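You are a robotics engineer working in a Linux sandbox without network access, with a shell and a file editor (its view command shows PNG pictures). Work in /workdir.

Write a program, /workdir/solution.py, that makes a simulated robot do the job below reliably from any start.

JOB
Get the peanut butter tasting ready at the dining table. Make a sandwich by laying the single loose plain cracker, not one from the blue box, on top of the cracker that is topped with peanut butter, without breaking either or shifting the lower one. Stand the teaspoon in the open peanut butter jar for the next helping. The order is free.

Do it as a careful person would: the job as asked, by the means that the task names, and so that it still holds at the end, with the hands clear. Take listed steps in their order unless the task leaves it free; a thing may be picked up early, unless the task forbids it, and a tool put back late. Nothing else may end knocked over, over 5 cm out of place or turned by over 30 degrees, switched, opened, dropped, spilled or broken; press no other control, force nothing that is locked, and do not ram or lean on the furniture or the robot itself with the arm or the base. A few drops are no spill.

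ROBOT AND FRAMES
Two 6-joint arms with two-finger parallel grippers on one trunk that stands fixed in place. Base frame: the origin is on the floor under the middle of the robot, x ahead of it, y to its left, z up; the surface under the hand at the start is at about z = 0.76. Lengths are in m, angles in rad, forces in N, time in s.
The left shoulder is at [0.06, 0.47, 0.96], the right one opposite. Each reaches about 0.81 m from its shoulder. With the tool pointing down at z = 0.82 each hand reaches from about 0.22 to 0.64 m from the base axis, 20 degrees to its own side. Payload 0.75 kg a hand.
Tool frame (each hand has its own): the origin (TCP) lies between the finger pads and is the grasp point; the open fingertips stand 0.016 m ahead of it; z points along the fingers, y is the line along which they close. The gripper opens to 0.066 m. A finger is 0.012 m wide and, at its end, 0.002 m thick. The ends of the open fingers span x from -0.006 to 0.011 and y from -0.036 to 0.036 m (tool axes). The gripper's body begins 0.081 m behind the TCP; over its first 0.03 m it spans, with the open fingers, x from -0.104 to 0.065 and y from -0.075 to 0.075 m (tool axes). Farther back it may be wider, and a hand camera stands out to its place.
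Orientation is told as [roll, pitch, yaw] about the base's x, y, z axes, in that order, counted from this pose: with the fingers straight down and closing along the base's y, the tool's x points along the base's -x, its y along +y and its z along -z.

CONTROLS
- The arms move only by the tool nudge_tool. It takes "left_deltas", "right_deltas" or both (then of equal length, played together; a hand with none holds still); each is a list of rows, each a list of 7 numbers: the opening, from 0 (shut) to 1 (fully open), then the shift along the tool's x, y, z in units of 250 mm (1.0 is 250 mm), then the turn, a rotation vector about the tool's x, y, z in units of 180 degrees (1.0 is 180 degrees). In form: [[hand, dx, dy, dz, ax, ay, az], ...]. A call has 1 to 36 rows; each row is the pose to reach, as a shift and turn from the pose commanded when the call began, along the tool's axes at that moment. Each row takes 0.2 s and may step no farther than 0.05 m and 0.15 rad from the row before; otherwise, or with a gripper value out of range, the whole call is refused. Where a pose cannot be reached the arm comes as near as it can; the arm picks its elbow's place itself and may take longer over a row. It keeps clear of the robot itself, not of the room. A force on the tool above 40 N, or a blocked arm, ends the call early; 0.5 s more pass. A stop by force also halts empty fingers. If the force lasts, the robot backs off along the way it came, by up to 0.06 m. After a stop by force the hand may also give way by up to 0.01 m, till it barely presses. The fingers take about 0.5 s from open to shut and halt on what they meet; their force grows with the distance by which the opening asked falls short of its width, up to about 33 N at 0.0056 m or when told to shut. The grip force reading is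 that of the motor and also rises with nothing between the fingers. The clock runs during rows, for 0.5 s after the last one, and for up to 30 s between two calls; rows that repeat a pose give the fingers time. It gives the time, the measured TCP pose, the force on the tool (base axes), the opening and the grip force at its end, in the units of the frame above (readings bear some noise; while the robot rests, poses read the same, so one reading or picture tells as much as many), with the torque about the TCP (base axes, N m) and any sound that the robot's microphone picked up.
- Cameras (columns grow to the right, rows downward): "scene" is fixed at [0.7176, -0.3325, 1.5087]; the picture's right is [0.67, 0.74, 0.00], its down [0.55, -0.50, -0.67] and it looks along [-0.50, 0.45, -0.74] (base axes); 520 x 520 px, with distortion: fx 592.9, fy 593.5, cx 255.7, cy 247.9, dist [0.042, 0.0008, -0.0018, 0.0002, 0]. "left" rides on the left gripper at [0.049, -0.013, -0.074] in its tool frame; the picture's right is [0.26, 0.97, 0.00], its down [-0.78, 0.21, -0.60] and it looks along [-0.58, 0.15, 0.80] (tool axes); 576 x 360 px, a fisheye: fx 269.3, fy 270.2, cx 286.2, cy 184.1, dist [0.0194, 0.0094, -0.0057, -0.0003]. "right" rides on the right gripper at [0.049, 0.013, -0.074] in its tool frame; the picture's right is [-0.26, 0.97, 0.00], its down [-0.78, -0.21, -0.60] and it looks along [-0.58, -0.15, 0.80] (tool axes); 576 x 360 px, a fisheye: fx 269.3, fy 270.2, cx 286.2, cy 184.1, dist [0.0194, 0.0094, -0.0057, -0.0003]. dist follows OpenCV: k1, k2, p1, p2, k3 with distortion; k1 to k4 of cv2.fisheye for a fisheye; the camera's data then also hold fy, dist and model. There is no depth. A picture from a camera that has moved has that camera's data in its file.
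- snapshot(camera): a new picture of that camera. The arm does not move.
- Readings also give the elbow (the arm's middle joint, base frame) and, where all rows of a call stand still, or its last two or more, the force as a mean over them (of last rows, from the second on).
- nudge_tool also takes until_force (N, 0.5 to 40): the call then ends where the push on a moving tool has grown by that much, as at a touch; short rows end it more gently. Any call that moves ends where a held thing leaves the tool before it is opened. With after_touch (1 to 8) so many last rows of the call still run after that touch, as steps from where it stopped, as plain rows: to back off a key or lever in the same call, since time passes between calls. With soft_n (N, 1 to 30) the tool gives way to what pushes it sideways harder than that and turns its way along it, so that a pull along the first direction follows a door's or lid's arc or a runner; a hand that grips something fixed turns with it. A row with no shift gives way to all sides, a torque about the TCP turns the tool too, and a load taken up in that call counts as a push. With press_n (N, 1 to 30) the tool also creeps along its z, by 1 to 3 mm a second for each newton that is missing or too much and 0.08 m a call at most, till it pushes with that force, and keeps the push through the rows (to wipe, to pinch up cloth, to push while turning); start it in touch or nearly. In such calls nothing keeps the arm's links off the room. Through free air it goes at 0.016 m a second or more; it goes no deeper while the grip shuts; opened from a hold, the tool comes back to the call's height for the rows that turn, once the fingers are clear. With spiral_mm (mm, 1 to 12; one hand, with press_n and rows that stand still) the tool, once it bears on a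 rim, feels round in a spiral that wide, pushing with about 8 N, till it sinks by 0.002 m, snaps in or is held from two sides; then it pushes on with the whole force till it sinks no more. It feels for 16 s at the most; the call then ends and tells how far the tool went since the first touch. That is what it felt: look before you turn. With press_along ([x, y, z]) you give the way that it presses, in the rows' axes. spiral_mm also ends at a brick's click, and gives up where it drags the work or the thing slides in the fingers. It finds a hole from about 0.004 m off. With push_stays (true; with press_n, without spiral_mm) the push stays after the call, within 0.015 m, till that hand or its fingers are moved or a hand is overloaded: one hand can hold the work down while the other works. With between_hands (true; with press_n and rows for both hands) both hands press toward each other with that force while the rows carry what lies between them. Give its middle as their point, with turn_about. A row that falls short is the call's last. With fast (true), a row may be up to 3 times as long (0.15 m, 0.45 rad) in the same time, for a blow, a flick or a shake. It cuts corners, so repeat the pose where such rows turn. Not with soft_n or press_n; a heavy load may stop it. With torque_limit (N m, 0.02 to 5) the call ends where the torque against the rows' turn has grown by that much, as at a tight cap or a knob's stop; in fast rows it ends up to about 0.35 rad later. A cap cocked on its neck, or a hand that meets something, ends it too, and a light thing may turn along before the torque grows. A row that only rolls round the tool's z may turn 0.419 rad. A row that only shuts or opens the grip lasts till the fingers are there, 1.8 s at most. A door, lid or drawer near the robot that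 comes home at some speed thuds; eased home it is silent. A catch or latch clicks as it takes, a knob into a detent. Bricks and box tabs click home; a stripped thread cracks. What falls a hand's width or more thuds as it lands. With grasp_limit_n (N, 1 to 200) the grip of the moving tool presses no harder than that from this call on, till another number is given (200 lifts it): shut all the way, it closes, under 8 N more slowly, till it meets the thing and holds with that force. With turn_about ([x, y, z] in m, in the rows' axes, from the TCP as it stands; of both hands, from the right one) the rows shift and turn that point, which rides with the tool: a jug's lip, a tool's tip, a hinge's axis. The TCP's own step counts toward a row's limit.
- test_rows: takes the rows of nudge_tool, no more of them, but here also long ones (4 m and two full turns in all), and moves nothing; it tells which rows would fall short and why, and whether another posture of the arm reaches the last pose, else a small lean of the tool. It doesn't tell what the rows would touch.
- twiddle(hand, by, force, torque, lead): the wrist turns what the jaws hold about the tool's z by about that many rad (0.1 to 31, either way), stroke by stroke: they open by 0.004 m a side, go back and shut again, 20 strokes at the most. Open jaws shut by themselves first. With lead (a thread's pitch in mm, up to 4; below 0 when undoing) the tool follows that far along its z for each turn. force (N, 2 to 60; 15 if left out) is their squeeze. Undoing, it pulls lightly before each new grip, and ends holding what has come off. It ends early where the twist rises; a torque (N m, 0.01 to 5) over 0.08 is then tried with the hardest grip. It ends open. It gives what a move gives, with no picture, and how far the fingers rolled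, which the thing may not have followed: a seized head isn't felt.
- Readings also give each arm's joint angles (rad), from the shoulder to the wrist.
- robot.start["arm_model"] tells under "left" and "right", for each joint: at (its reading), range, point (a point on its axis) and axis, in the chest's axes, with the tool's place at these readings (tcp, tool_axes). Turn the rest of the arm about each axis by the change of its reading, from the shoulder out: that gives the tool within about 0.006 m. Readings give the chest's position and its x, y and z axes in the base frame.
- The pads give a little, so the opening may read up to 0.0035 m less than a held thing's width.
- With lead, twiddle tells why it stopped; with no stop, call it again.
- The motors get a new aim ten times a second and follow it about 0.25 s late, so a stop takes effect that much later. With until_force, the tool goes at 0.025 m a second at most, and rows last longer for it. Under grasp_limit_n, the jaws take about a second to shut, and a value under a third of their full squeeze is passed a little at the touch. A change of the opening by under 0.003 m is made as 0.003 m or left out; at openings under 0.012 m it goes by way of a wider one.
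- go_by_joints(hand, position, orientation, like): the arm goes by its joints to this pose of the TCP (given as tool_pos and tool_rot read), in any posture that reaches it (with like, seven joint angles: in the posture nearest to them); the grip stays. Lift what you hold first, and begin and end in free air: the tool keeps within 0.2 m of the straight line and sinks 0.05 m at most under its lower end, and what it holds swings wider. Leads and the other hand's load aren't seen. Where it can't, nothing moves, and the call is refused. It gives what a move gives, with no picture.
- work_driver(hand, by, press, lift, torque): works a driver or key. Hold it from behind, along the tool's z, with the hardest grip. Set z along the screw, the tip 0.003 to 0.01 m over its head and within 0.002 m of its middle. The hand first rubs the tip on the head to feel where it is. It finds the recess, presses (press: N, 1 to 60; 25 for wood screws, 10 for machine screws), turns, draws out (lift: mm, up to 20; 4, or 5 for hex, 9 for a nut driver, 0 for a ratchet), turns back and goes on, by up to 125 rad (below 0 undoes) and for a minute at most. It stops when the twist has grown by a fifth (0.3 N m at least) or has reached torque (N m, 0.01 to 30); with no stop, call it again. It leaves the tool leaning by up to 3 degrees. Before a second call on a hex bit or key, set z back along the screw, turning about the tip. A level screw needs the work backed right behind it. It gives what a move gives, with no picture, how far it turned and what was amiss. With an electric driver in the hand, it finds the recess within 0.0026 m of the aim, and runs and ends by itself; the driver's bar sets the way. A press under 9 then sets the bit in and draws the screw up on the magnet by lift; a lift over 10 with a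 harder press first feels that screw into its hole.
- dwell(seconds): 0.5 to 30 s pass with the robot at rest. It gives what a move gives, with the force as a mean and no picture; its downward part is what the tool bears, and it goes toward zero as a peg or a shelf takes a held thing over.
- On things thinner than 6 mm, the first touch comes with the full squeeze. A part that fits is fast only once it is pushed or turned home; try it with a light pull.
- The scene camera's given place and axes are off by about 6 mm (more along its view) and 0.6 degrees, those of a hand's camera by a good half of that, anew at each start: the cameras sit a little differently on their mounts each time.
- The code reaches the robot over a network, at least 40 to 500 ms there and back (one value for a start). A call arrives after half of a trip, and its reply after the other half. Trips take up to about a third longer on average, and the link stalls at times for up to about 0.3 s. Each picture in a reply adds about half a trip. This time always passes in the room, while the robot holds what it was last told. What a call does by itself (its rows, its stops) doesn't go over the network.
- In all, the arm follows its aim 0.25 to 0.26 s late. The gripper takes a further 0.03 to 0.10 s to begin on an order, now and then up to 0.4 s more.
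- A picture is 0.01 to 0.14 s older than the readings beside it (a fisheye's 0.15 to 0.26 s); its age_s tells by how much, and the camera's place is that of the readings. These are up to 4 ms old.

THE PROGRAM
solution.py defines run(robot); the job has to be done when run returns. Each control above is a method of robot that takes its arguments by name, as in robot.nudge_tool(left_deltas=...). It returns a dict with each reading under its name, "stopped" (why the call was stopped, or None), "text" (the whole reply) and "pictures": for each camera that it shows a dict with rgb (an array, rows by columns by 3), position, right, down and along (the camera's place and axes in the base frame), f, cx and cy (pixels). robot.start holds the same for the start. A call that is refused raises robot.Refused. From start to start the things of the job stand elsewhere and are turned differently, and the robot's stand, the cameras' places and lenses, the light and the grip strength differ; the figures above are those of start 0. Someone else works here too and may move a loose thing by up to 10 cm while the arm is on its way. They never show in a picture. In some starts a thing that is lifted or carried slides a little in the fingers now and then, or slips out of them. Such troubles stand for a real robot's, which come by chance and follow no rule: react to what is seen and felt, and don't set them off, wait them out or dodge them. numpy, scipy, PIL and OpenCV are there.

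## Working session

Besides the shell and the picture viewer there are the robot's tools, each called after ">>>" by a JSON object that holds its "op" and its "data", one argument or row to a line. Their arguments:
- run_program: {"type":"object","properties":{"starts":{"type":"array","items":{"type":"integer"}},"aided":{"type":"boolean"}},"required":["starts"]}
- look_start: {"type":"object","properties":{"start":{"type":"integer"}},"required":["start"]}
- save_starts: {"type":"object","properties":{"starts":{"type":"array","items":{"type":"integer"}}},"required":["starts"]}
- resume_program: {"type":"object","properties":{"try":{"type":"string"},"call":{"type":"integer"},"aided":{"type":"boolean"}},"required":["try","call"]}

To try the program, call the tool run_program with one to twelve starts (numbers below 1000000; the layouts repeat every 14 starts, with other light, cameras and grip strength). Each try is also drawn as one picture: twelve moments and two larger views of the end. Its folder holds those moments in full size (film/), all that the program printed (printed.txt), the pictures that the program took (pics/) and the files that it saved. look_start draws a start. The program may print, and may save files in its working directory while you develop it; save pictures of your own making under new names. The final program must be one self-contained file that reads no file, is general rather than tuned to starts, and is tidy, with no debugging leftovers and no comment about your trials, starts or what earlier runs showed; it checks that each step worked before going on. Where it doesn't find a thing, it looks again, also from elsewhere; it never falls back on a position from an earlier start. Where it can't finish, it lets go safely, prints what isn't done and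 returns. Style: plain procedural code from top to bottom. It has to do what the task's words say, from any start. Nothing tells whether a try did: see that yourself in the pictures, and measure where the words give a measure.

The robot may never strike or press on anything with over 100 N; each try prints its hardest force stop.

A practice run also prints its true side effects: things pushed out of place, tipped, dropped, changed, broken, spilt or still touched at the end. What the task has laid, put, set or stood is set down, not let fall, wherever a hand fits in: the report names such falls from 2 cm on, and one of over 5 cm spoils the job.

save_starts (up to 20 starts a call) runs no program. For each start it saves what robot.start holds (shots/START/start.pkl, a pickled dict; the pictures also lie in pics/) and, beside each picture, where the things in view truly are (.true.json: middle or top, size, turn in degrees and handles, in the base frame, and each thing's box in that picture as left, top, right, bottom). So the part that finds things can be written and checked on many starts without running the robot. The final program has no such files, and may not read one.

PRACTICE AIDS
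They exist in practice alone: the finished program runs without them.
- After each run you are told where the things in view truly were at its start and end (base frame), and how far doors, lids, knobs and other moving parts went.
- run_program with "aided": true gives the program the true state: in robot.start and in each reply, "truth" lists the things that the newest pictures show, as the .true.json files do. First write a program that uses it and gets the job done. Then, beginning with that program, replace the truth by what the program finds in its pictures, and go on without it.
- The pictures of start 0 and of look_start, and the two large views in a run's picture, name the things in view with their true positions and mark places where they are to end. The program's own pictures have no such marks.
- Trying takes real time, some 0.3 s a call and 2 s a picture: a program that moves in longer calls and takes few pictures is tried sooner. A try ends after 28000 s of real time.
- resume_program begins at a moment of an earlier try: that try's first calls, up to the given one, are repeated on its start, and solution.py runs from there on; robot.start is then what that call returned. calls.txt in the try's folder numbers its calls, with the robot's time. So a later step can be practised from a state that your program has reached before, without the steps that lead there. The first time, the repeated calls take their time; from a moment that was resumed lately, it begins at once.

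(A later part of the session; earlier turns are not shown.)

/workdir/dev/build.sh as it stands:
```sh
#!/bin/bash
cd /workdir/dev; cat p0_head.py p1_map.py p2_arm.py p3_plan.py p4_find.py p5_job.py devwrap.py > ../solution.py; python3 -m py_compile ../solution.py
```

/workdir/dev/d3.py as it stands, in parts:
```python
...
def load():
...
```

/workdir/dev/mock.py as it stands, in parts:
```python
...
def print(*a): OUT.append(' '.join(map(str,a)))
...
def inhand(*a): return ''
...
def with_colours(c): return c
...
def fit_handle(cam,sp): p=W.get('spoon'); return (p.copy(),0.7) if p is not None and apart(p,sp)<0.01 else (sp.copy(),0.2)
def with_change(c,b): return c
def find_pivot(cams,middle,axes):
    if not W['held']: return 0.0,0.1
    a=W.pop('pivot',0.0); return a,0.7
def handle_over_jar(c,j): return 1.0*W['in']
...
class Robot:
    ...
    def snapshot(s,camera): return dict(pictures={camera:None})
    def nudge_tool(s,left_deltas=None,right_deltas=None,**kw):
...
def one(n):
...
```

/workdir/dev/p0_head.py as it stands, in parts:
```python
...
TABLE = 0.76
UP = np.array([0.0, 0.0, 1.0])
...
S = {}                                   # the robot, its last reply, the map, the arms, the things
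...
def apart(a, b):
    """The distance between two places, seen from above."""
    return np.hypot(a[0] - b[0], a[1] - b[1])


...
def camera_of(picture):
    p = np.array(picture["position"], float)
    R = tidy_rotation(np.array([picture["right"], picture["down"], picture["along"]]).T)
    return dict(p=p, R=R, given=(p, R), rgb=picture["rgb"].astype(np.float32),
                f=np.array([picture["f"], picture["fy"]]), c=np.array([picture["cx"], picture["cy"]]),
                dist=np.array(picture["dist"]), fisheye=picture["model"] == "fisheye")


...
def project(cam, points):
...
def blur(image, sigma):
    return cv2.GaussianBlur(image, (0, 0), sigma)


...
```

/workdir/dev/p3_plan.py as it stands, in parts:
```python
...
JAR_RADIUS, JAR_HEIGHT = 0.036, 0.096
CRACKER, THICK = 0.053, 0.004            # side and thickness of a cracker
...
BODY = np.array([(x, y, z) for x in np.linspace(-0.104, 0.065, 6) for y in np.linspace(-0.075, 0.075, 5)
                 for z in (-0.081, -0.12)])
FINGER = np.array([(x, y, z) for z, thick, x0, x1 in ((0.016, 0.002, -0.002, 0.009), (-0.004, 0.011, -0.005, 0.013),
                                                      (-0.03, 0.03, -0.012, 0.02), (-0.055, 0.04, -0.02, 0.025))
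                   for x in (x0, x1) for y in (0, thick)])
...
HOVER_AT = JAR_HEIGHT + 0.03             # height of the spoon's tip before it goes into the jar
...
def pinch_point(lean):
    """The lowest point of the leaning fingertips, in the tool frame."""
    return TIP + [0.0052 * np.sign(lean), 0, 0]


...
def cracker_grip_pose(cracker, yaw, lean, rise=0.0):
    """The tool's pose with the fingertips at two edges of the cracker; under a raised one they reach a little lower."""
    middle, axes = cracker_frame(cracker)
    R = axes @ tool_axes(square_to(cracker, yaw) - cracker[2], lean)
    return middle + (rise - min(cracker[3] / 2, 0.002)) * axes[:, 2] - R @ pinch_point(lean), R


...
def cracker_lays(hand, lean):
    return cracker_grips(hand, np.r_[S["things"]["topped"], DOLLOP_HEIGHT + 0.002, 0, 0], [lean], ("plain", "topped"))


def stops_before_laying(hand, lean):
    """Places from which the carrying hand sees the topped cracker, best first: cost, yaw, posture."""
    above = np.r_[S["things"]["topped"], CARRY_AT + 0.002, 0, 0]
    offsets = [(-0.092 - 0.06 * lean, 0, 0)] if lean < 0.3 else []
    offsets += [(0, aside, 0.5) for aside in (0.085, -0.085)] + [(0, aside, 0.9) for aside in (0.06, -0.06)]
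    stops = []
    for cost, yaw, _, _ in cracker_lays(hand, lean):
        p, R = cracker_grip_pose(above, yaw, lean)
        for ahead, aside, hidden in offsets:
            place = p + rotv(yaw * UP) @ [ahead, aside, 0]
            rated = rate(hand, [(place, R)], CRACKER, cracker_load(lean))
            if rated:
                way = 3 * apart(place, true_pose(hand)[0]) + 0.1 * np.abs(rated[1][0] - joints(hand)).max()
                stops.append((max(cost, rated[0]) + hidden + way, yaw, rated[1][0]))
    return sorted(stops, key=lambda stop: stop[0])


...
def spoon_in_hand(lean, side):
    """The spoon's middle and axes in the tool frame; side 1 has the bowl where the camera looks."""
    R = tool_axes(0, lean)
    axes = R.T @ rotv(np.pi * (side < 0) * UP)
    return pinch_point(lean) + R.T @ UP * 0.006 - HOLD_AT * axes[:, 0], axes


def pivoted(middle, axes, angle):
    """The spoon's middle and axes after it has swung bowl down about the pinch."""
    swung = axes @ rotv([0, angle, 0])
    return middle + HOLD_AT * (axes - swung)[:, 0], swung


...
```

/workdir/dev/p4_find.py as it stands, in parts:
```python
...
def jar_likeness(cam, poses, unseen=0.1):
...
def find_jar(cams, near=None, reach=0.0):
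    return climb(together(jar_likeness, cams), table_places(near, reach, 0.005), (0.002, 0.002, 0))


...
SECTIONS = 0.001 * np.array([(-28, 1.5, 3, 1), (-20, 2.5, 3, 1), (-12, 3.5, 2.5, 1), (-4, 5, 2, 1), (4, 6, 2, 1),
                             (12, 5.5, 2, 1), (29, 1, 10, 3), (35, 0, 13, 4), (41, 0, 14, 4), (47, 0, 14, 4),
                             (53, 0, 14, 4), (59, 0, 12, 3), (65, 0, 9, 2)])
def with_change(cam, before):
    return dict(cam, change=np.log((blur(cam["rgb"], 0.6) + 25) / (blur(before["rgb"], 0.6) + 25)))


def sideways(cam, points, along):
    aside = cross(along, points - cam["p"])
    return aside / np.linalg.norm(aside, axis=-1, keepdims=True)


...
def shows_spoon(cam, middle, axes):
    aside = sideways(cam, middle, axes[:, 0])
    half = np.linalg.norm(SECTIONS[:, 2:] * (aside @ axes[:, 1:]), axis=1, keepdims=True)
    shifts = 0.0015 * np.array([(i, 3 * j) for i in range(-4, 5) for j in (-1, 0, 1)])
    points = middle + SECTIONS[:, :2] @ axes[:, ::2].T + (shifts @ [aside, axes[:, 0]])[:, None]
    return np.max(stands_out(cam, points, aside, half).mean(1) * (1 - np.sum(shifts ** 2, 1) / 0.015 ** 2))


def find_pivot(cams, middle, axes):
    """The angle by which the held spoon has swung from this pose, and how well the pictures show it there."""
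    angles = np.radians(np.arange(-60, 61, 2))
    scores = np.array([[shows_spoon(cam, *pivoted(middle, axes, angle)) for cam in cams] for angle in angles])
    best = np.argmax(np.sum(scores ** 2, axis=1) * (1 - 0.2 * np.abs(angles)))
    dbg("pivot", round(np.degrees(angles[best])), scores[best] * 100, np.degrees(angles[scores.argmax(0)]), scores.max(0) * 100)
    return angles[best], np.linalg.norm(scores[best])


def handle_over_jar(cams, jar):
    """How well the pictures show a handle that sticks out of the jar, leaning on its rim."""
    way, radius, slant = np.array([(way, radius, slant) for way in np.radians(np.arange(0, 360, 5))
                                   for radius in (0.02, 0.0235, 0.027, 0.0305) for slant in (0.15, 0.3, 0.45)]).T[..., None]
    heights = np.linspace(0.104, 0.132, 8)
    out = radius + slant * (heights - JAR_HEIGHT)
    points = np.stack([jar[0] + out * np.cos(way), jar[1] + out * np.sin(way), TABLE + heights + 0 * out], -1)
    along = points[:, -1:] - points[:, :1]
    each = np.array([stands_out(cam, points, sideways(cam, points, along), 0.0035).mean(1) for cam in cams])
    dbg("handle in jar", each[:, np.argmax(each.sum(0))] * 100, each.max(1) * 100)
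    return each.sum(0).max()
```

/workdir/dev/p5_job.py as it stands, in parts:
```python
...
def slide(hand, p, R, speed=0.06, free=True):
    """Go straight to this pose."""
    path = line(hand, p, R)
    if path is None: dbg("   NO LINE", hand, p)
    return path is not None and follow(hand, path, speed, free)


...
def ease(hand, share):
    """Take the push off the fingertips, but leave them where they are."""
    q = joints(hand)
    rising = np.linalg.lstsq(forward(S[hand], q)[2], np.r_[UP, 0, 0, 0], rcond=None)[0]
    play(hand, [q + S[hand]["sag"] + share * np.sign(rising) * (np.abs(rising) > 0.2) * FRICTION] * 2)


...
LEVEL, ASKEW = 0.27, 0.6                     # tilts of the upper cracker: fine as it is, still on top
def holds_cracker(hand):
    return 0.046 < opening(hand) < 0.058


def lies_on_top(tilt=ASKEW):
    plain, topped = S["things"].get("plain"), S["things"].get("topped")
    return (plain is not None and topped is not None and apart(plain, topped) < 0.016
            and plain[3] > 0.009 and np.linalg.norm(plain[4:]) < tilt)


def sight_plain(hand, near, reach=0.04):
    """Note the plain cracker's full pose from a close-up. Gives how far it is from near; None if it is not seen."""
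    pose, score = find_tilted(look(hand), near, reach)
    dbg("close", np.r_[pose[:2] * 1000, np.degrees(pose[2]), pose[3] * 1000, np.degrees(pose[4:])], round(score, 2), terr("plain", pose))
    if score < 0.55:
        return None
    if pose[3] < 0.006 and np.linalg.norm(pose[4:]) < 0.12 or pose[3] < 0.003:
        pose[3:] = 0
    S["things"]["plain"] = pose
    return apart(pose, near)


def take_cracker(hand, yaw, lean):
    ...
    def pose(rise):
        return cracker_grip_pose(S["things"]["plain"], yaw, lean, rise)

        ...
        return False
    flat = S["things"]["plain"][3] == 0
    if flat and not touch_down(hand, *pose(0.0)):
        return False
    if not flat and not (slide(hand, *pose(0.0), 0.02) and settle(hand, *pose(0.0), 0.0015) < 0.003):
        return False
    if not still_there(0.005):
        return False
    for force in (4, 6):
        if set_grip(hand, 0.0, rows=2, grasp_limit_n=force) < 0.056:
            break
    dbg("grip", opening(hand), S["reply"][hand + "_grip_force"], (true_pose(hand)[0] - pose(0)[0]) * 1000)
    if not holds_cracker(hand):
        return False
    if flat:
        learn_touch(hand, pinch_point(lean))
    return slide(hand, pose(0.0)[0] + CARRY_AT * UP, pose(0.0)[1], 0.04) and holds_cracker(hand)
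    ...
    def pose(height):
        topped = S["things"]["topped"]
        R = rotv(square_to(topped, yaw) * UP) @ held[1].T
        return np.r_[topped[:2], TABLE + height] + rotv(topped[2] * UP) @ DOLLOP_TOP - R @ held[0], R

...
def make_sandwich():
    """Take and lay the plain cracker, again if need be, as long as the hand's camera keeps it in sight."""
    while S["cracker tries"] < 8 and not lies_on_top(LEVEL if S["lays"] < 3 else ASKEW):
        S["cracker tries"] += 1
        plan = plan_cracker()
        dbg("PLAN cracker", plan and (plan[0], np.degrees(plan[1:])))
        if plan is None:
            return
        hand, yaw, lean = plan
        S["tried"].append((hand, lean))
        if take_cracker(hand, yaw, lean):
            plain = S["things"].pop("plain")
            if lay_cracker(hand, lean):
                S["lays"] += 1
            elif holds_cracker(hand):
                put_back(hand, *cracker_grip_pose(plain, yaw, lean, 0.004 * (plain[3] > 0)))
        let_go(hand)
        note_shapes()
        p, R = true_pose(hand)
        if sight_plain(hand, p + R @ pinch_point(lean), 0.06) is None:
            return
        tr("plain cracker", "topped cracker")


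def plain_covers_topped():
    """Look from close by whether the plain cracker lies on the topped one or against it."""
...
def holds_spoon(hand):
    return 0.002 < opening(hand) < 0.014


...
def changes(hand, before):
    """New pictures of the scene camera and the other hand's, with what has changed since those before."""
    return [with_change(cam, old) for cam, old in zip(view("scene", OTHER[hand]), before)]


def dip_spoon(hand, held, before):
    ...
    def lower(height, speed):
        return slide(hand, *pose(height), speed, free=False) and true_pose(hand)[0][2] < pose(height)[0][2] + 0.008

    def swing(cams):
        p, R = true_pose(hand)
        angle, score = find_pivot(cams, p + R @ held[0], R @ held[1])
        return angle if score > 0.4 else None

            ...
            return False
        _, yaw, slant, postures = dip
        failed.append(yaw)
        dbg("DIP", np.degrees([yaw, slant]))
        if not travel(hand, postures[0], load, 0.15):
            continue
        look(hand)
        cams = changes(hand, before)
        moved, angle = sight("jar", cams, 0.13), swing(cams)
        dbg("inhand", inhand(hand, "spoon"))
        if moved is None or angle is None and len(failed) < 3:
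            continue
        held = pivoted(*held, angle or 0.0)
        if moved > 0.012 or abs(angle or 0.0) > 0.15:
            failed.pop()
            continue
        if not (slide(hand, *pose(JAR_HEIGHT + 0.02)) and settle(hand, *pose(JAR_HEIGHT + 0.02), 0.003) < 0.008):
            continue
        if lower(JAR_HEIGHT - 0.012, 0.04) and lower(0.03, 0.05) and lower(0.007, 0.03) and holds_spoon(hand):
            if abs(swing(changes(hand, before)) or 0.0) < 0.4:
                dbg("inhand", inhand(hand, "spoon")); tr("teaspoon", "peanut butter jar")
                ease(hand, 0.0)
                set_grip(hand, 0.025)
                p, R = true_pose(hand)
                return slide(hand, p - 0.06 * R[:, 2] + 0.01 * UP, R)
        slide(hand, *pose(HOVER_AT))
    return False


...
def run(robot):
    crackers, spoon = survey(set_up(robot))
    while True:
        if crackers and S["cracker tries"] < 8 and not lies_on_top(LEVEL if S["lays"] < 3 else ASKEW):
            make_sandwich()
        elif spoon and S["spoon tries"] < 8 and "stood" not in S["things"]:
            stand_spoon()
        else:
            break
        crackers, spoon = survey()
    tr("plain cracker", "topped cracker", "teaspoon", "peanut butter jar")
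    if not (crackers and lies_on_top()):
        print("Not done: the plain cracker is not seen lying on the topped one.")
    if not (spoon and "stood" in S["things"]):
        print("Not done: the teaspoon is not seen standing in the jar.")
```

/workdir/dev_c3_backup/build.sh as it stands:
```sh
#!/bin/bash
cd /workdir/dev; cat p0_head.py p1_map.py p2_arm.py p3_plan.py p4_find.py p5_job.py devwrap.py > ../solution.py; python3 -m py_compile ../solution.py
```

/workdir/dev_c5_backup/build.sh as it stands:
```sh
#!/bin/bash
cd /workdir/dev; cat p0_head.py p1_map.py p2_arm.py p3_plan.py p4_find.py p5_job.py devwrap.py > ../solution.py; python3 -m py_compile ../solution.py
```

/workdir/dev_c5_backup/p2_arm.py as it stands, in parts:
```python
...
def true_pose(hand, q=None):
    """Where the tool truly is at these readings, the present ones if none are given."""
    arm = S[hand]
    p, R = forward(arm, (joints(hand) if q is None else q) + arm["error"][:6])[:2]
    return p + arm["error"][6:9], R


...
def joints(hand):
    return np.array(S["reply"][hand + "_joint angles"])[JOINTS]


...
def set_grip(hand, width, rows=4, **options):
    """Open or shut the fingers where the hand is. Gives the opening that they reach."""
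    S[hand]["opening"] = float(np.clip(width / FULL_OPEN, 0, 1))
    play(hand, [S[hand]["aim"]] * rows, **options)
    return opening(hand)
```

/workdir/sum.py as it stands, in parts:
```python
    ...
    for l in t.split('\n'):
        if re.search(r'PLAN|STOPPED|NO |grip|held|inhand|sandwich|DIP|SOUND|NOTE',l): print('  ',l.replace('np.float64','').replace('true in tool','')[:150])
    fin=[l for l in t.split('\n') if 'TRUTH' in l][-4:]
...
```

View /tmp/a.png

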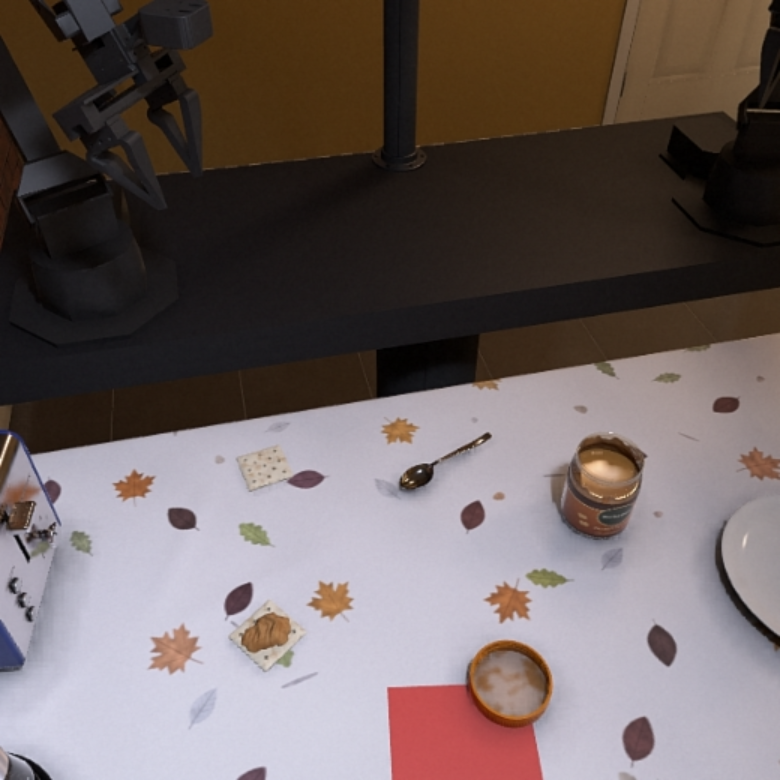

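```bash
cd /workdir/dev && cat > d4.py <<'E'
import pickle,cv2,numpy as np
for f in ('p0_head','p1_map','p2_arm','p3_plan','p4_find'): exec(open(f+'.py').read())
np.set_printoptions(precision=2,suppress=True,linewidth=200)
start,reply,pics,tr=pickle.load(open('setups.pkl','rb'))[9]
c=with_colours(camera_of(pics['scene'])); t=np.array(tr['peanut butter jar']['centre'])
_ap=all_parts
print(find_jar([c],t,0.04),find_jar([c],t,0.004))
a,b=find_jar([c],t,0.04)[0],find_jar([c],t,0.004)[0]
def all_parts(parts,unseen):
    print(np.array([np.where(s,v,unseen).mean(1) for v,s in parts]).T); return _ap(parts,unseen)
jar_likeness(c,np.array([a,b]))
L=pickle.load(open('/workdir/runs/024_start4/log.pkl','rb'))
for i in list(range(16,21))+list(range(32,40))+list(range(51,55))+list(range(66,74))+list(range(82,92)):
    n,kw,r=L[i]
    if n!='snapshot': print(i,{k:(len(v) if isinstance(v,list) else v) for k,v in kw.items()},r['clock'],r['right_tool_pos'],r['right_opening'],r['right_grip_force'],[(t['centre'],t['tilt']) for t in r.get('truth') or [] if t['name']=='plain cracker'],(r['stopped'] or '')[:18])
E
python3 d4.py
```

```text
(array([0.46, 0.06, 0.  ]), np.float32(0.69776595)) (array([0.48, 0.05, 0.  ]), np.float32(0.6883555))
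[[0.69 0.79 0.65 0.42 0.95 0.95 0.63 0.63 0.56 0.9 ]
 [0.54 0.78 0.94 0.79 0.71 0.71 0.48 0.48 0.76 0.87]]
17 {'right_deltas': 2, 'grasp_limit_n': 4} 51.3 [0.2968, -0.2317, 0.7783] 0.053 2.7 [([0.293, -0.232, 0.762], 0)] 
18 {'right_deltas': 8} 53.5 [0.2982, -0.233, 0.8137] 0.053 3.6 [([0.295, -0.233, 0.798], 1)] 
19 {'right_deltas': 16} 58.0 [0.3995, -0.2677, 0.8104] 0.0371 0.2 [([0.393, -0.268, 0.762], 0)] stopped in row 16 
20 {'right_deltas': 4} 59.6 [0.3996, -0.2678, 0.8105] 0.0499 0.0 [([0.393, -0.268, 0.762], 0)] 
33 {'right_deltas': 2, 'grasp_limit_n': 4} 76.4 [0.3959, -0.264, 0.7774] 0.053 3.6 [([0.392, -0.265, 0.762], 0)] 
34 {'right_deltas': 8} 78.6 [0.3945, -0.2666, 0.8124] 0.053 3.6 [([0.391, -0.268, 0.797], 0)] 
35 {'right_deltas': 4} 80.0 [0.403, -0.2676, 0.8099] 0.053 3.6 [([0.4, -0.269, 0.795], 1)] 
38 {'right_deltas': 13} 83.7 [0.4554, -0.2473, 0.8104] 0.0296 0.1 [([0.427, -0.255, 0.762], 0)] stopped in row 8 (
39 {'right_deltas': 4} 85.3 [0.4545, -0.2477, 0.8103] 0.0425 0.0 [([0.427, -0.255, 0.762], 0)] 
52 {'right_deltas': 2, 'grasp_limit_n': 4} 104.1 [0.4286, -0.2541, 0.778] 0.053 2.6 [([0.427, -0.255, 0.762], 0)] 
53 {'right_deltas': 8} 107.1 [0.4298, -0.2542, 0.8144] 0.0449 0.1 [([0.426, -0.255, 0.762], 0)] stopped in row 8 (
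54 {'right_deltas': 4} 108.7 [0.4298, -0.254, 0.8144] 0.0573 0.1 [([0.426, -0.255, 0.762], 0)] 
67 {'right_deltas': 2, 'grasp_limit_n': 4} 128.2 [0.4285, -0.2531, 0.7788] 0.053 3.2 [([0.426, -0.255, 0.762], 0)] 
68 {'right_deltas': 9} 130.6 [0.4274, -0.2536, 0.8135] 0.053 3.3 [([0.425, -0.255, 0.797], 0)] 
69 {'right_deltas': 5} 132.3 [0.4141, -0.2589, 0.8138] 0.053 3.1 [([0.412, -0.261, 0.797], 0)] 
72 {'right_deltas': 13} 136.3 [0.4762, -0.2372, 0.8128] 0.0355 0.0 [([0.459, -0.242, 0.77], 18)] stopped in row 11 
73 {'right_deltas': 4} 137.9 [0.4764, -0.2374, 0.8128] 0.0484 0.0 [([0.459, -0.242, 0.77], 18)] 
83 {'right_deltas': 2, 'grasp_limit_n': 4} 154.8 [0.4575, -0.2437, 0.7807] 0.053 4.8 [([0.459, -0.242, 0.77], 17)] 
84 {'right_deltas': 8} 157.0 [0.4563, -0.2415, 0.8156] 0.053 4.9 [([0.458, -0.24, 0.805], 16)] 
85 {'right_deltas': 6} 158.9 [0.4129, -0.2602, 0.8136] 0.053 4.9 [([0.412, -0.261, 0.802], 3)] 
88 {'right_deltas': 13} 163.0 [0.4852, -0.2331, 0.8117] 0.053 4.5 [([0.484, -0.234, 0.8], 3)] 
90 {'right_deltas': 4} 165.2 [0.487, -0.2332, 0.8074] 0.053 5.3 [([0.486, -0.234, 0.795], 4)] 
91 {'right_deltas': 4} 166.6 [0.4891, -0.2318, 0.8006] 0.053 4.5 [([0.488, -0.233, 0.789], 4)] 
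```

```bash
cd /workdir && sed -n 14,22p runs/024_start4/calls.txt | cut -c1-160; cat > solution.py <<'E'
def run(robot):
    for force in (5, 6, 7, 8, 10, 12, 14, 17, 20, 24, 28, 200):
        r = robot.nudge_tool(right_deltas=[[0, 0, 0, 0, 0, 0, 0]] * 6, grasp_limit_n=force)
        print(force, r["right_opening"], r["right_grip_force"], r["stopped"], [l for l in r["text"].split("\n") if "sound" in l or "hear" in l],
              [(t["name"], t["centre"], t["size"]) for t in r["truth"] if "cracker" in t["name"] and "topped" not in t["name"]])
    robot.snapshot(camera="right")
E
```

```text
14 46.8 s nudge_tool
15 47.8 s nudge_tool
16 47.9 s snapshot
17 51.3 s nudge_tool
18 53.5 s nudge_tool
19 58.0 s nudge_tool
20 59.6 s nudge_tool
21 61.8 s nudge_tool
22 63.4 s nudge_tool
```

>>> {"op": "resume_program", "data": {
  "try": "024_start4",
  "call": 17,
  "aided": true
}}

```text
start 4: the program ran to its end; ended at 73 s after 13 calls; force stops 0; side effects: cracker is still touched; picture: runs/025_start4/film.png
truly, at the start (base frame, m): plain cracker middle [0.293, -0.233, 0.762], turned 98.0 degrees; topped cracker middle [0.486, -0.231, 0.762], turned -156.0 degrees; teaspoon middle [0.361, 0.088, 0.767], turned 24.0 degrees; peanut butter jar middle [0.377, -0.039, 0.808], turned 167.0 degrees; mini pumpkin middle [0.39, -0.528, 0.957], turned -160.0 degrees; jar lid middle [0.599, -0.056, 0.77], turned 180.0 degrees; snack plate middle [0.565, 0.285, 0.77], turned 180.0 degrees; peanut butter dollop middle [0.485, -0.232, 0.769]; browning dial middle [0.37, -0.457, 0.809], turned to 100.0 degrees (shut 0.0, open 250.0)
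truly, at the end (base frame, m): plain cracker middle [0.294, -0.231, 0.764], turned 98.0 degrees; topped cracker middle [0.486, -0.231, 0.762], turned -156.0 degrees; teaspoon middle [0.361, 0.088, 0.767], turned 24.0 degrees; peanut butter jar middle [0.377, -0.039, 0.808], turned 167.0 degrees; peanut butter dollop middle [0.485, -0.232, 0.769]; browning dial middle [0.37, -0.457, 0.809], turned to 100.0 degrees (shut 0.0, open 250.0); cancel button middle [0.443, -0.474, 0.789], slid to -0.0 (shut 0.0, open 0.002); jar lid middle [0.599, -0.056, 0.77], turned 180.0 degrees; toaster middle [0.388, -0.601, 0.841], turned 172.0 degrees; tasting card middle [0.67, -0.118, 0.76], its own corners [[0.766, -0.072, 0.76], [0.597, -0.04, 0.76], [0.574, -0.164, 0.76], [0.743, -0.196, 0.76]], 100% lying open; pepper shaker cap middle [0.603, -0.482, 0.864], turned 180.0 degrees; mug middle [0.54, 0.465, 0.807], turned -160.0 degrees; cruet stand middle [0.634, -0.512, 0.828], turned 180.0 degrees; vinegar cruet middle [0.605, -0.542, 0.826], turned 180.0 degrees; vinegar cruet cap middle [0.605, -0.542, 0.864], turned 180.0 degrees
truly, parts that move: browning dial turns from 0 (shut) to 250 (open) degrees: 100 at the start, 100 to 100 on the way, 100 at the end; toaster lever slides from 0 (shut) to 60 (open) mm: -0 at the start, -0 to -0 on the way, -0 at the end; cancel button slides from 0 (shut) to 2 (open) mm: -0 at the start, -0 to -0 on the way, -0 at the end
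5 0.053 2.6 None [] [('plain cracker', [0.293, -0.232, 0.763], [0.053, 0.053, 0.004])]
6 0.053 4.9 None [] [('plain cracker', [0.294, -0.232, 0.763], [0.053, 0.053, 0.004])]
7 0.053 5.8 None [] [('plain cracker', [0.294, -0.232, 0.763], [0.053, 0.053, 0.004])]
8 0.0526 7.7 None [] [('plain cracker', [0.294, -0.232, 0.763], [0.053, 0.053, 0.004])]
10 0.0526 8.2 None [] [('plain cracker', [0.295, -0.232, 0.763], [0.053, 0.053, 0.004])]
12 0.0526 10.4 None [] [('plain cracker', [0.294, -0.231, 0.764], [0.053, 0.053, 0.004])]
14 0.0526 13.3 None [] [('plain cracker', [0.294, -0.23, 0.764], [0.053, 0.053, 0.004])]
17 0.0526 15.6 None [] [('plain cracker', [0.294, -0.231, 0.764], [0.053, 0.053, 0.004])]
20 0.0526 15.6 None [] [('plain cracker', [0.294, -0.231, 0.764], [0.053, 0.053, 0.004])]
24 0.0526 21.4 None [] [('plain cracker', [0.294, -0.231, 0.764], [0.053, 0.053, 0.004])]
28 0.0526 26.7 None [] [('plain cracker', [0.294, -0.231, 0.764], [0.053, 0.053, 0.004])]
200 0.0526 26.7 None [] [('plain cracker', [0.294, -0.231, 0.764], [0.053, 0.053, 0.004])]
```

```bash
cd /workdir/dev && ./build.sh && cat >> ../solution.py <<'E'

def lay_cracker(hand, lean):
    set_grip(hand, 0.0, rows=3, grasp_limit_n=FORCE[0])
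    p, R = true_pose(hand)
    for k in range(8):
        if not holds_cracker(hand): break
        slide(hand, p + [0.04 * (1 - k % 2), 0.04 * (1 - k % 2), 0], R, 0.04)
        print(FORCE[0], k, S['reply']['clock'], S['reply'][hand + '_grip_force'], inhand(hand, 'plain'))
    FORCE.pop(0)
    if not FORCE: S['cracker tries'] = S['spoon tries'] = 9
    return False
FORCE = [9, 9, 4, 9, 4, 9]
E
```

```text
(no output)
```

>>> {"op": "run_program", "data": {
  "starts": [4],
  "aided": true
}}

```text
start 4: the program ran to its end; ended at 297 s after 155 calls; force stops 0; side effects: none; picture: runs/026_start4/film.png
truly, at the start (base frame, m): plain cracker middle [0.293, -0.233, 0.762], turned 98.0 degrees; topped cracker middle [0.486, -0.231, 0.762], turned -156.0 degrees; teaspoon middle [0.361, 0.088, 0.767], turned 24.0 degrees; peanut butter jar middle [0.377, -0.039, 0.808], turned 167.0 degrees; mini pumpkin middle [0.39, -0.528, 0.957], turned -160.0 degrees; jar lid middle [0.599, -0.056, 0.77], turned 180.0 degrees; snack plate middle [0.565, 0.285, 0.77], turned 180.0 degrees; peanut butter dollop middle [0.485, -0.232, 0.769]; browning dial middle [0.37, -0.457, 0.809], turned to 100.0 degrees (shut 0.0, open 250.0)
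truly, at the end (base frame, m): plain cracker middle [0.347, -0.18, 0.762], turned 97.0 degrees; topped cracker middle [0.486, -0.231, 0.762], turned -156.0 degrees; teaspoon middle [0.361, 0.088, 0.767], turned 24.0 degrees; peanut butter jar middle [0.377, -0.039, 0.808], turned 167.0 degrees; mini pumpkin middle [0.39, -0.528, 0.957], turned -160.0 degrees; browning dial middle [0.37, -0.457, 0.809], turned to 100.0 degrees (shut 0.0, open 250.0); silk flower bunch middle [0.374, -0.655, 1.049], turned 180.0 degrees; toaster lever middle [0.392, -0.578, 0.865], slid to -0.0 (shut 0.0, open 0.06); vase middle [0.38, -0.649, 0.976], turned 180.0 degrees; reheat button middle [0.443, -0.474, 0.813], slid to -0.0 (shut 0.0, open 0.002); cancel button middle [0.443, -0.474, 0.789], slid to -0.0 (shut 0.0, open 0.002); toaster middle [0.388, -0.601, 0.841], turned 172.0 degrees; peanut butter dollop middle [0.485, -0.232, 0.769]; mug middle [0.54, 0.465, 0.807], turned -160.0 degrees
truly, parts that move: browning dial turns from 0 (shut) to 250 (open) degrees: 100 at the start, 100 to 100 on the way, 100 at the end; toaster lever slides from 0 (shut) to 60 (open) mm: -0 at the start, -0 to -0 on the way, -0 at the end; cancel button slides from 0 (shut) to 2 (open) mm: -0 at the start, -0 to -0 on the way, -0 at the end; reheat button slides from 0 (shut) to 2 (open) mm: -0 at the start, -0 to -0 on the way, -0 at the end
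9 0 57.3 0.0 true in tool [15.5 -6.5 47.2] yaw 98.0 tilt 0 open 0.0351
9 0 82.7 8.0 true in tool [ 4.2  0.7 15.8] yaw 97.0 tilt 0 open 0.0526
9 1 85.3 7.9 true in tool [ 4.3  1.3 14.7] yaw 97.0 tilt 1 open 0.0526
9 2 87.9 7.6 true in tool [ 3.4  0.4 15.6] yaw 97.0 tilt 0 open 0.0526
9 3 90.4 0.0 true in tool [-8.8 10.8 50.6] yaw 97.0 tilt 0 open 0.0339
4 0 116.5 2.7 true in tool [ 1.9  1.2 13.4] yaw 97.0 tilt 0 open 0.053
4 1 119.5 0.0 true in tool [-6.7  5.8 51.6] yaw 97.0 tilt 0 open 0.0359
9 0 146.8 7.7 true in tool [-1.5  0.8 13.2] yaw 97.0 tilt 0 open 0.0526
9 1 149.4 7.5 true in tool [-1.3  1.8 13.6] yaw 98.0 tilt 0 open 0.0526
9 2 151.9 7.8 true in tool [-1.8  0.9 15.5] yaw 97.0 tilt 2 open 0.0526
9 3 154.5 7.1 true in tool [-1.6  1.4 14.9] yaw 98.0 tilt 2 open 0.0526
9 4 157.2 7.6 true in tool [-1.9  1.5 15.2] yaw 97.0 tilt 3 open 0.0526
9 5 159.8 7.7 true in tool [-1.6  1.2 15.4] yaw 97.0 tilt 2 open 0.0526
9 6 162.4 7.4 true in tool [-1.4  0.3 15.7] yaw 98.0 tilt 3 open 0.0526
9 7 165.0 8.1 true in tool [-1.9  1.5 16. ] yaw 98.0 tilt 2 open 0.0526
4 0 218.9 5.2 true in tool [-3.3  0.7 13.4] yaw 97.0 tilt 0 open 0.053
4 1 221.4 5.0 true in tool [-2.6  0.7 13.9] yaw 97.0 tilt 0 open 0.053
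4 2 224.1 4.0 true in tool [-2.8  0.7 13.3] yaw 97.0 tilt 0 open 0.053
4 3 226.7 5.1 true in tool [-2.7  1.6 13. ] yaw 97.0 tilt 1 open 0.053
4 4 229.2 5.0 true in tool [-4.   1.  13.1] yaw 97.0 tilt 0 open 0.053
4 5 231.8 4.4 true in tool [-3.4  1.3 12.7] yaw 97.0 tilt 1 open 0.053
4 6 234.4 4.9 true in tool [-2.2  0.7 13.2] yaw 97.0 tilt 0 open 0.053
4 7 237.0 5.3 true in tool [-3.2  1.3 13.6] yaw 97.0 tilt 1 open 0.053
9 0 264.9 8.1 true in tool [ 6.   0.7 14. ] yaw 98.0 tilt 0 open 0.0526
9 1 267.5 8.1 true in tool [ 5.4  0.7 13.8] yaw 97.0 tilt 0 open 0.0526
9 2 270.1 7.9 true in tool [ 5.8  0.5 14. ] yaw 97.0 tilt 1 open 0.0526
9 3 272.7 8.0 true in tool [ 5.3  0.4 14.2] yaw 98.0 tilt 0 open 0.0526
9 4 275.3 8.0 true in tool [ 5.6  0.4 14.1] yaw 98.0 tilt 0 open 0.0526
9 5 278.0 0.0 true in tool [-6.7 11.4 52.1] yaw 97.0 tilt 0 open 0.0324
Not done: the plain cracker is not seen lying on the topped one.
Not done: the teaspoon is not seen standing in the jar.
```

```bash
cd /workdir/dev && python3 - <<'E'
s=open('p4_find.py').read()
a=s.index('def find_pivot'); b=s.index('def handle_over_jar')
s=s[:a]+'''def find_pivot(cams, p, R, held):
    """The angle by which the spoon has swung in the tool at this pose, and how well the pictures show it there."""
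    for cam in cams:
        gripper = project(cam, p + np.r_[FINGER, FINGER * [1, -1, 1], BODY] @ R.T)
        cv2.fillConvexPoly(cam["change"], cv2.convexHull(gripper.astype(np.int32)), (0, 0, 0))
    angles = np.radians(np.arange(-14, 51, 2))
    scores = np.array([[shows_spoon(cam, *pivoted(p + R @ held[0], R @ held[1], angle)) for cam in cams] for angle in angles])
    best = np.argmax(np.sum(scores ** 2, axis=1) * (1 - 0.2 * np.abs(angles)))
    dbg("pivot", round(np.degrees(angles[best])), scores[best] * 100, np.degrees(angles[scores.argmax(0)]), scores.max(0) * 100)
    return angles[best], np.linalg.norm(scores[best])


'''+s[b:]
open('p4_find.py','w').write(s)
E
cat > d5.py <<'E'
import pickle,glob,re,cv2,numpy as np,sys
for f in ('p0_head','p1_map','p2_arm','p3_plan','p4_find'): exec(open(f+'.py').read())
np.set_printoptions(precision=0,suppress=True,linewidth=200)
OUT=[]
def dbg(*a): OUT[:]=a
def camof(L,i):
    n=L[i][1]['camera']; c=camera_of(L[i][2]['pictures'][n]); c.update(p=L[i][2]['cam']['p'],R=L[i][2]['cam']['R']); return c
ims=[]
for d in sorted(sum([glob.glob(f'/workdir/runs/{a}*') for a in sys.argv[1:]],[])):
    L=pickle.load(open(d+'/log.pkl','rb')); n=0
    for l in open(d+'/dbg.txt'):
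        i=int(l.split('|')[1].split(']')[0])
        m=re.search(r"PLAN spoon \('(\w+)', (-?\d+), (-?1)",l)
        if m:
            hand,lean,side=m.group(1),np.radians(int(m.group(2))),int(m.group(3)); k=i+1
            while L[k][0]!='snapshot': k+=1
            before=[camof(L,k),camof(L,k+1)]; n=0
        if '] pivot' in l and n<4:
            n+=1; cams=[with_change(camof(L,i-1+j),before[j]) for j in (0,1)]; p,R=L[i][2]['cam']['tool'][hand]; held=spoon_in_hand(lean,side)
            a,sc=find_pivot(cams,p,R,held); t=[t for t in L[i][2]['truth']+L[i-1][2]['truth'] if t['name']=='teaspoon'][0]
            print(d[-10:],i,*OUT[1:],'true',t['tilt']-round(np.degrees(np.arcsin(-(R@held[1])[2,0]))),'z',t['centre'][2])
            for c in cams:
                m,A=pivoted(p+R@held[0],R@held[1],a); uv=project(c,m); im=cv2.resize(cv2.getRectSubPix(np.clip(128+100*c['change'],0,255).astype(np.uint8),(120,120),tuple(map(float,uv))),(240,240),interpolation=cv2.INTER_CUBIC)
                for q in project(c,m+SECTIONS[::2,:2]@A[:,::2].T): cv2.circle(im,tuple(((q-uv)*2+119.5).astype(int).tolist()),1,(255,0,0),-1)
                ims.append(im)
ims=ims[:24]
while len(ims)%4: ims.append(ims[0]*0)
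cv2.imwrite('/tmp/a.png',np.vstack([np.hstack(ims[i:i+4]) for i in range(0,len(ims),4)])[...,::-1])
E
python3 d5.py 024; python3 -c "
import cv2; im=cv2.imread('/tmp/a.png'); cv2.imwrite('/tmp/a.png',im[:480])"
```

```text
024_start4 122 4 [58. 63.] [4. 4.] [58. 63.] true 7 z 0.97
024_start4 130 0 [24. 16.] [  0. -12.] [24. 22.] true 5 z 0.845
024_start8 66 -2 [76. 38.] [ -2. -10.] [76. 41.] true 2 z 0.967
024_start8 72 -6 [10. 17.] [10. -6.] [16. 17.] true 2 z 0.841
024_start8 77 -2 [58. 50.] [ -2. -10.] [58. 53.] true 2 z 0.964
024_start8 83 -4 [15.  9.] [-6. 44.] [16. 14.] true 1 z 0.84
024_start8 204 0 [54. 53.] [0. 0.] [54. 53.] true 2 z 0.964
024_start8 210 50 [ 9. 24.] [44. 50.] [12. 24.] true 2 z 0.84
024_start8 215 -2 [57. 53.] [-2. -2.] [57. 53.] true 2 z 0.961
024_start8 221 -8 [12. 21.] [-10.  50.] [17. 23.] true 1 z 0.838
```

View /tmp/a.png

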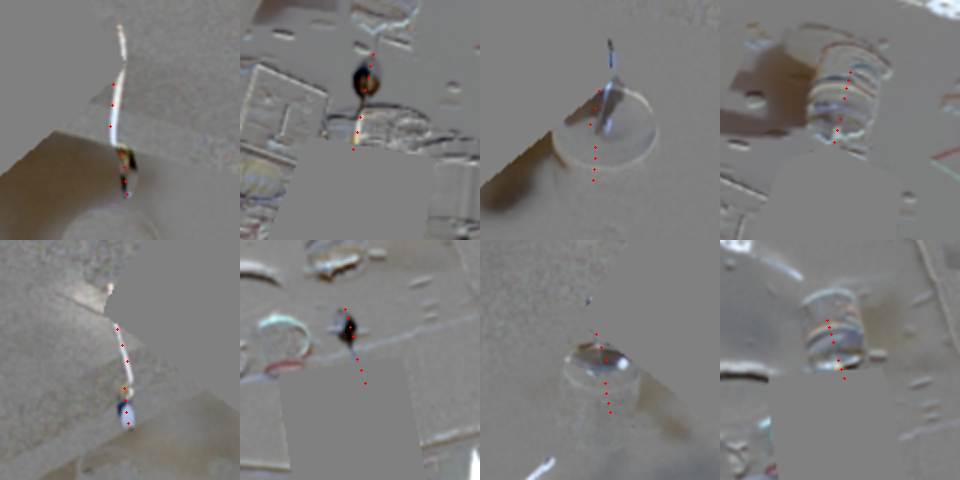

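```bash
cd /workdir/dev && cat > d6.py <<'E'
import pickle,cv2,numpy as np
np.set_printoptions(precision=4,suppress=True,linewidth=200)
for run,h,lo,hi in (('024_start4','left',100,137),('024_start8','right',43,84)):
    L=pickle.load(open(f'/workdir/runs/{run}/log.pkl','rb')); g0=None; last=None
    for i in range(lo,hi):
        n,kw,r=L[i]
        if n=='snapshot' and kw['camera']==h:
            g=r['pictures'][h]['rgb'].mean(2).astype(np.float32)[20:150,150:420]
            if g0 is None: g0=g
            print(i,'pic',np.array(cv2.phaseCorrelate(g0,g,cv2.createHanningWindow(g.shape[::-1],cv2.CV_32F))[0]).round(2),r['pictures'][h]['age_s'],r['pictures'][h]['position'])
        elif n!='snapshot' and r[h+'_joint angles']!=last:
            last=r[h+'_joint angles']; print(i,list(kw)[0],last)
E
python3 d6.py
```

```text
101 left_deltas [0.291, -0.707, 0.0, 2.175, 0.387, 1.353, -0.906]
103 pic [0.  0.5] 0.198 [0.198  0.4054 1.1235]
104 right_deltas [0.29, -0.707, 0.0, 2.169, 0.387, 1.354, -0.908]
105 right_deltas [0.29, -0.705, 0.0, 2.168, 0.389, 1.354, -0.908]
110 right_deltas [0.29, -0.705, 0.0, 2.166, 0.389, 1.354, -0.908]
116 right_deltas [0.29, -0.703, 0.0, 2.166, 0.389, 1.354, -0.908]
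118 right_deltas [0.288, -0.703, 0.0, 2.166, 0.389, 1.356, -0.908]
122 pic [-0.31 -0.94] 0.181 [0.1993 0.4055 1.1253]
130 pic [-0.2  -0.85] 0.193 [0.1994 0.4055 1.1253]
133 right_deltas [0.288, -0.702, 0.0, 2.166, 0.389, 1.356, -0.908]
136 pic [-0.24 -0.7 ] 0.203 [0.1995 0.4055 1.1252]
43 pic [0.  0.5] 0.209 [ 0.1669 -0.3848  1.135 ]
44 right_deltas [0.309, -0.735, 0.0, 2.187, 0.438, 1.421, -1.042]
46 pic [-59.13 -11.16] 0.189 [ 0.1854 -0.4053  1.1249]
47 left_deltas [0.307, -0.733, 0.0, 2.19, 0.44, 1.421, -1.044]
48 left_deltas [0.307, -0.733, 0.0, 2.192, 0.44, 1.419, -1.044]
53 left_deltas [0.307, -0.731, 0.0, 2.194, 0.44, 1.419, -1.044]
57 left_deltas [0.305, -0.731, 0.0, 2.194, 0.44, 1.419, -1.044]
60 left_deltas [0.305, -0.731, 0.0, 2.194, 0.442, 1.419, -1.044]
63 left_deltas [0.305, -0.73, 0.0, 2.194, 0.442, 1.419, -1.044]
66 pic [-62.64 -10.27] 0.208 [ 0.1858 -0.4054  1.1223]
72 pic [-62.98 -10.01] 0.206 [ 0.1859 -0.4054  1.1222]
77 pic [-62.84 -10.13] 0.195 [ 0.1859 -0.4053  1.1222]
83 pic [-62.54 -10.25] 0.194 [ 0.186  -0.4053  1.1222]
```

```bash
cd /workdir/dev && python3 - <<'E'
s=open('p4_find.py').read()
a=s.index('def with_change'); b=s.index('def sideways')
s=s[:a]+'''def with_change(cam, before, jar):
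    """The picture with how it differs from an earlier one. A resting arm creeps, so the two are lined up at the jar."""
    old, new = (np.log(blur(c["rgb"], 0.6) + 25) for c in (before, cam))
    centre = project(cam, np.r_[jar[:2], TABLE + JAR_HEIGHT]).tolist()
    patches = [cv2.getRectSubPix(image.mean(2), (128, 128), centre) for image in (old, new)]
    creep = np.array(cv2.phaseCorrelate(*patches, cv2.createHanningWindow((128, 128), cv2.CV_32F))[0])
    if np.abs(creep).max() < 8:
        old = cv2.warpAffine(old, np.c_[np.eye(2), creep], old.shape[1::-1], borderMode=cv2.BORDER_REPLICATE)
    return dict(cam, change=new - old)


'''+s[b:]
open('p4_find.py','w').write(s)
s=open('d5.py').read()
s=s.replace("before[j]) for","before[j],L[i][2]['cam']['things']['jar']) for")
s=s.replace("ims=ims[:24]","""        if '] handle in jar' in l:
            cams=[with_change(camof(L,i-1+j),before[j],L[i][2]['cam']['things']['jar']) for j in (0,1)]; handle_over_jar(cams,L[i][2]['cam']['things']['jar']); t=[t for t in L[i][2]['truth']+L[i-1][2]['truth'] if t['name']=='teaspoon'][0]
            print(d[-10:],i,*OUT,t['tilt'])
ims=ims[:24]""")
open('d5.py','w').write(s)
s=open('p5_job.py').read()
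s=s.replace("with_change(cam, old) for",'with_change(cam, old, S["things"]["jar"]) for')
s=s.replace('''        p, R = true_pose(hand)
        angle, score = find_pivot(cams, p + R @ held[0], R @ held[1])
        return angle if score > 0.4 else None
''','''        angle, score = find_pivot(cams, *true_pose(hand), held)
        return angle if score > least else None
''').replace("def swing(cams):","def swing(cams, least):").replace("0.13), swing(cams)","0.13), swing(cams, 0.35)")
s=s.replace("if abs(swing(changes(hand, before)) or 0.0) < 0.4:","if (swing(changes(hand, before), 0.55) or 0.0) < 0.4:")
s=s.replace("for force in (4, 6):","for force in (5, 7):")
s=s.replace('''    while S["cracker tries"] < 8 and not lies_on_top(LEVEL if S["lays"] < 3 else ASKEW):
        S["cracker''','''    while sandwich_wanted():
        S["cracker''').replace('''if crackers and S["cracker tries"] < 8 and not lies_on_top(LEVEL if S["lays"] < 3 else ASKEW):''','''if crackers and sandwich_wanted():''')
s=s.replace('''def sight_plain(''','''def sandwich_wanted():
    return S["cracker tries"] < 14 and not lies_on_top(LEVEL if S["lays"] < 3 else ASKEW)


def sight_plain(''')
s=s.replace('''        if sight_plain(hand, p + R @ pinch_point(lean), 0.06) is None:
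            return
        tr("plain cracker", "topped cracker")
''','''        if sight_plain(hand, p + R @ pinch_point(lean), 0.06) is None:
            return
        tr("plain cracker", "topped cracker")
        if S["things"]["plain"][3] == 0 and apart(S["things"]["plain"], S["things"]["topped"]) < CRACKER:
            return
''')
open('p5_job.py','w').write(s)
s=open('p3_plan.py').read()
s=s.replace('''    for cost, yaw, _, _ in cracker_lays(hand, lean):
        p, R = cracker_grip_pose(above, yaw, lean)
''','''    for cost, yaw, _, postures in cracker_lays(hand, lean):
        p, R = cracker_grip_pose(above, yaw, lean)
        if apart(p, true_pose(hand)[0]) < 0.12:
            stops.append((cost + 0.1 * np.abs(postures[0] - joints(hand)).max(), yaw, joints(hand)))
''')
open('p3_plan.py','w').write(s)
s=open('mock.py').read()
s=s.replace("def with_change(c,b)","def with_change(c,b,j)").replace("def find_pivot(cams,middle,axes)","def find_pivot(cams,p,R,held)")
open('mock.py','w').write(s)
E
python3 d5.py 024; ./build.sh; python3 mock.py 0 28 0 | tail -3 | cut -c1-600;  python3 mock.py 100 130 0.5 | tail -1 | cut -c1-600
```

```text
024_start4 122 2 [56. 72.] [ 4. -2.] [58. 75.] true 7 z 0.97
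024_start4 130 6 [24. 12.] [ 6. 22.] [24. 17.] true 5 z 0.845
024_start4 136 handle in jar [85.  9.] [85. 49.] 69
024_start8 66 -2 [75. 41.] [-2. -4.] [75. 44.] true 2 z 0.967
024_start8 72 -14 [11. 14.] [10. -8.] [16. 14.] true 2 z 0.841
024_start8 77 -2 [58. 48.] [ -2. -10.] [58. 50.] true 2 z 0.964
024_start8 83 -4 [15. 11.] [-6. -2.] [15. 12.] true 1 z 0.84
024_start8 150 handle in jar [6. 7.] [11.  9.] 0
024_start8 204 -2 [53. 52.] [ 0. -6.] [55. 54.] true 2 z 0.964
024_start8 210 -12 [10. 25.] [ 46. -12.] [12. 25.] true 2 z 0.84
024_start8 215 -2 [57. 51.] [-2. -4.] [57. 54.] true 2 z 0.961
024_start8 221 -10 [15. 20.] [-10. -14.] [15. 22.] true 1 z 0.838
024_start8 288 handle in jar [19.  1.] [19.  9.] 0
28 / 28 calls 46.142857142857146 rows 568.8214285714286 NO 0
25 / 30 calls 56.06666666666667 rows 722.1333333333333 NO 0
```

```bash
cd /workdir/dev && python3 - <<'E'
s=open('p5_job.py').read()
a=s.index("        if lower(JAR_HEIGHT - 0.012, 0.04) and"); b=s.index("        slide(hand, *pose(HOVER_AT))")
s=s[:a]+'''        if lower(JAR_HEIGHT - 0.012, 0.04) and holds_spoon(hand):
            if lower(0.03, 0.05):
                lower(0.007, 0.03)
            if (swing(changes(hand, before), 0.55) or 0.0) < 0.4:
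                dbg("inhand", inhand(hand, "spoon")); tr("teaspoon", "peanut butter jar")
                ease(hand, 0.0)
                set_grip(hand, 0.025)
                p, R = true_pose(hand)
                return slide(hand, p - 0.06 * R[:, 2] + 0.01 * UP, R)
'''+s[b:]
open('p5_job.py','w').write(s)
s=open('../sum.py').read()
s=s.replace("r'PLAN|STOPPED|NO |grip|held|inhand|sandwich|DIP|SOUND|NOTE'","r'PLAN|STOPPED|NO |grip|held|DIP|SOUND|pivot|handle in'")
open('../sum.py','w').write(s)
E
./build.sh; python3 mock.py 0 14 0 | tail -3 | cut -c1-600
```

```text
14 / 14 calls 45.57142857142857 rows 563.1428571428571 NO 0
```

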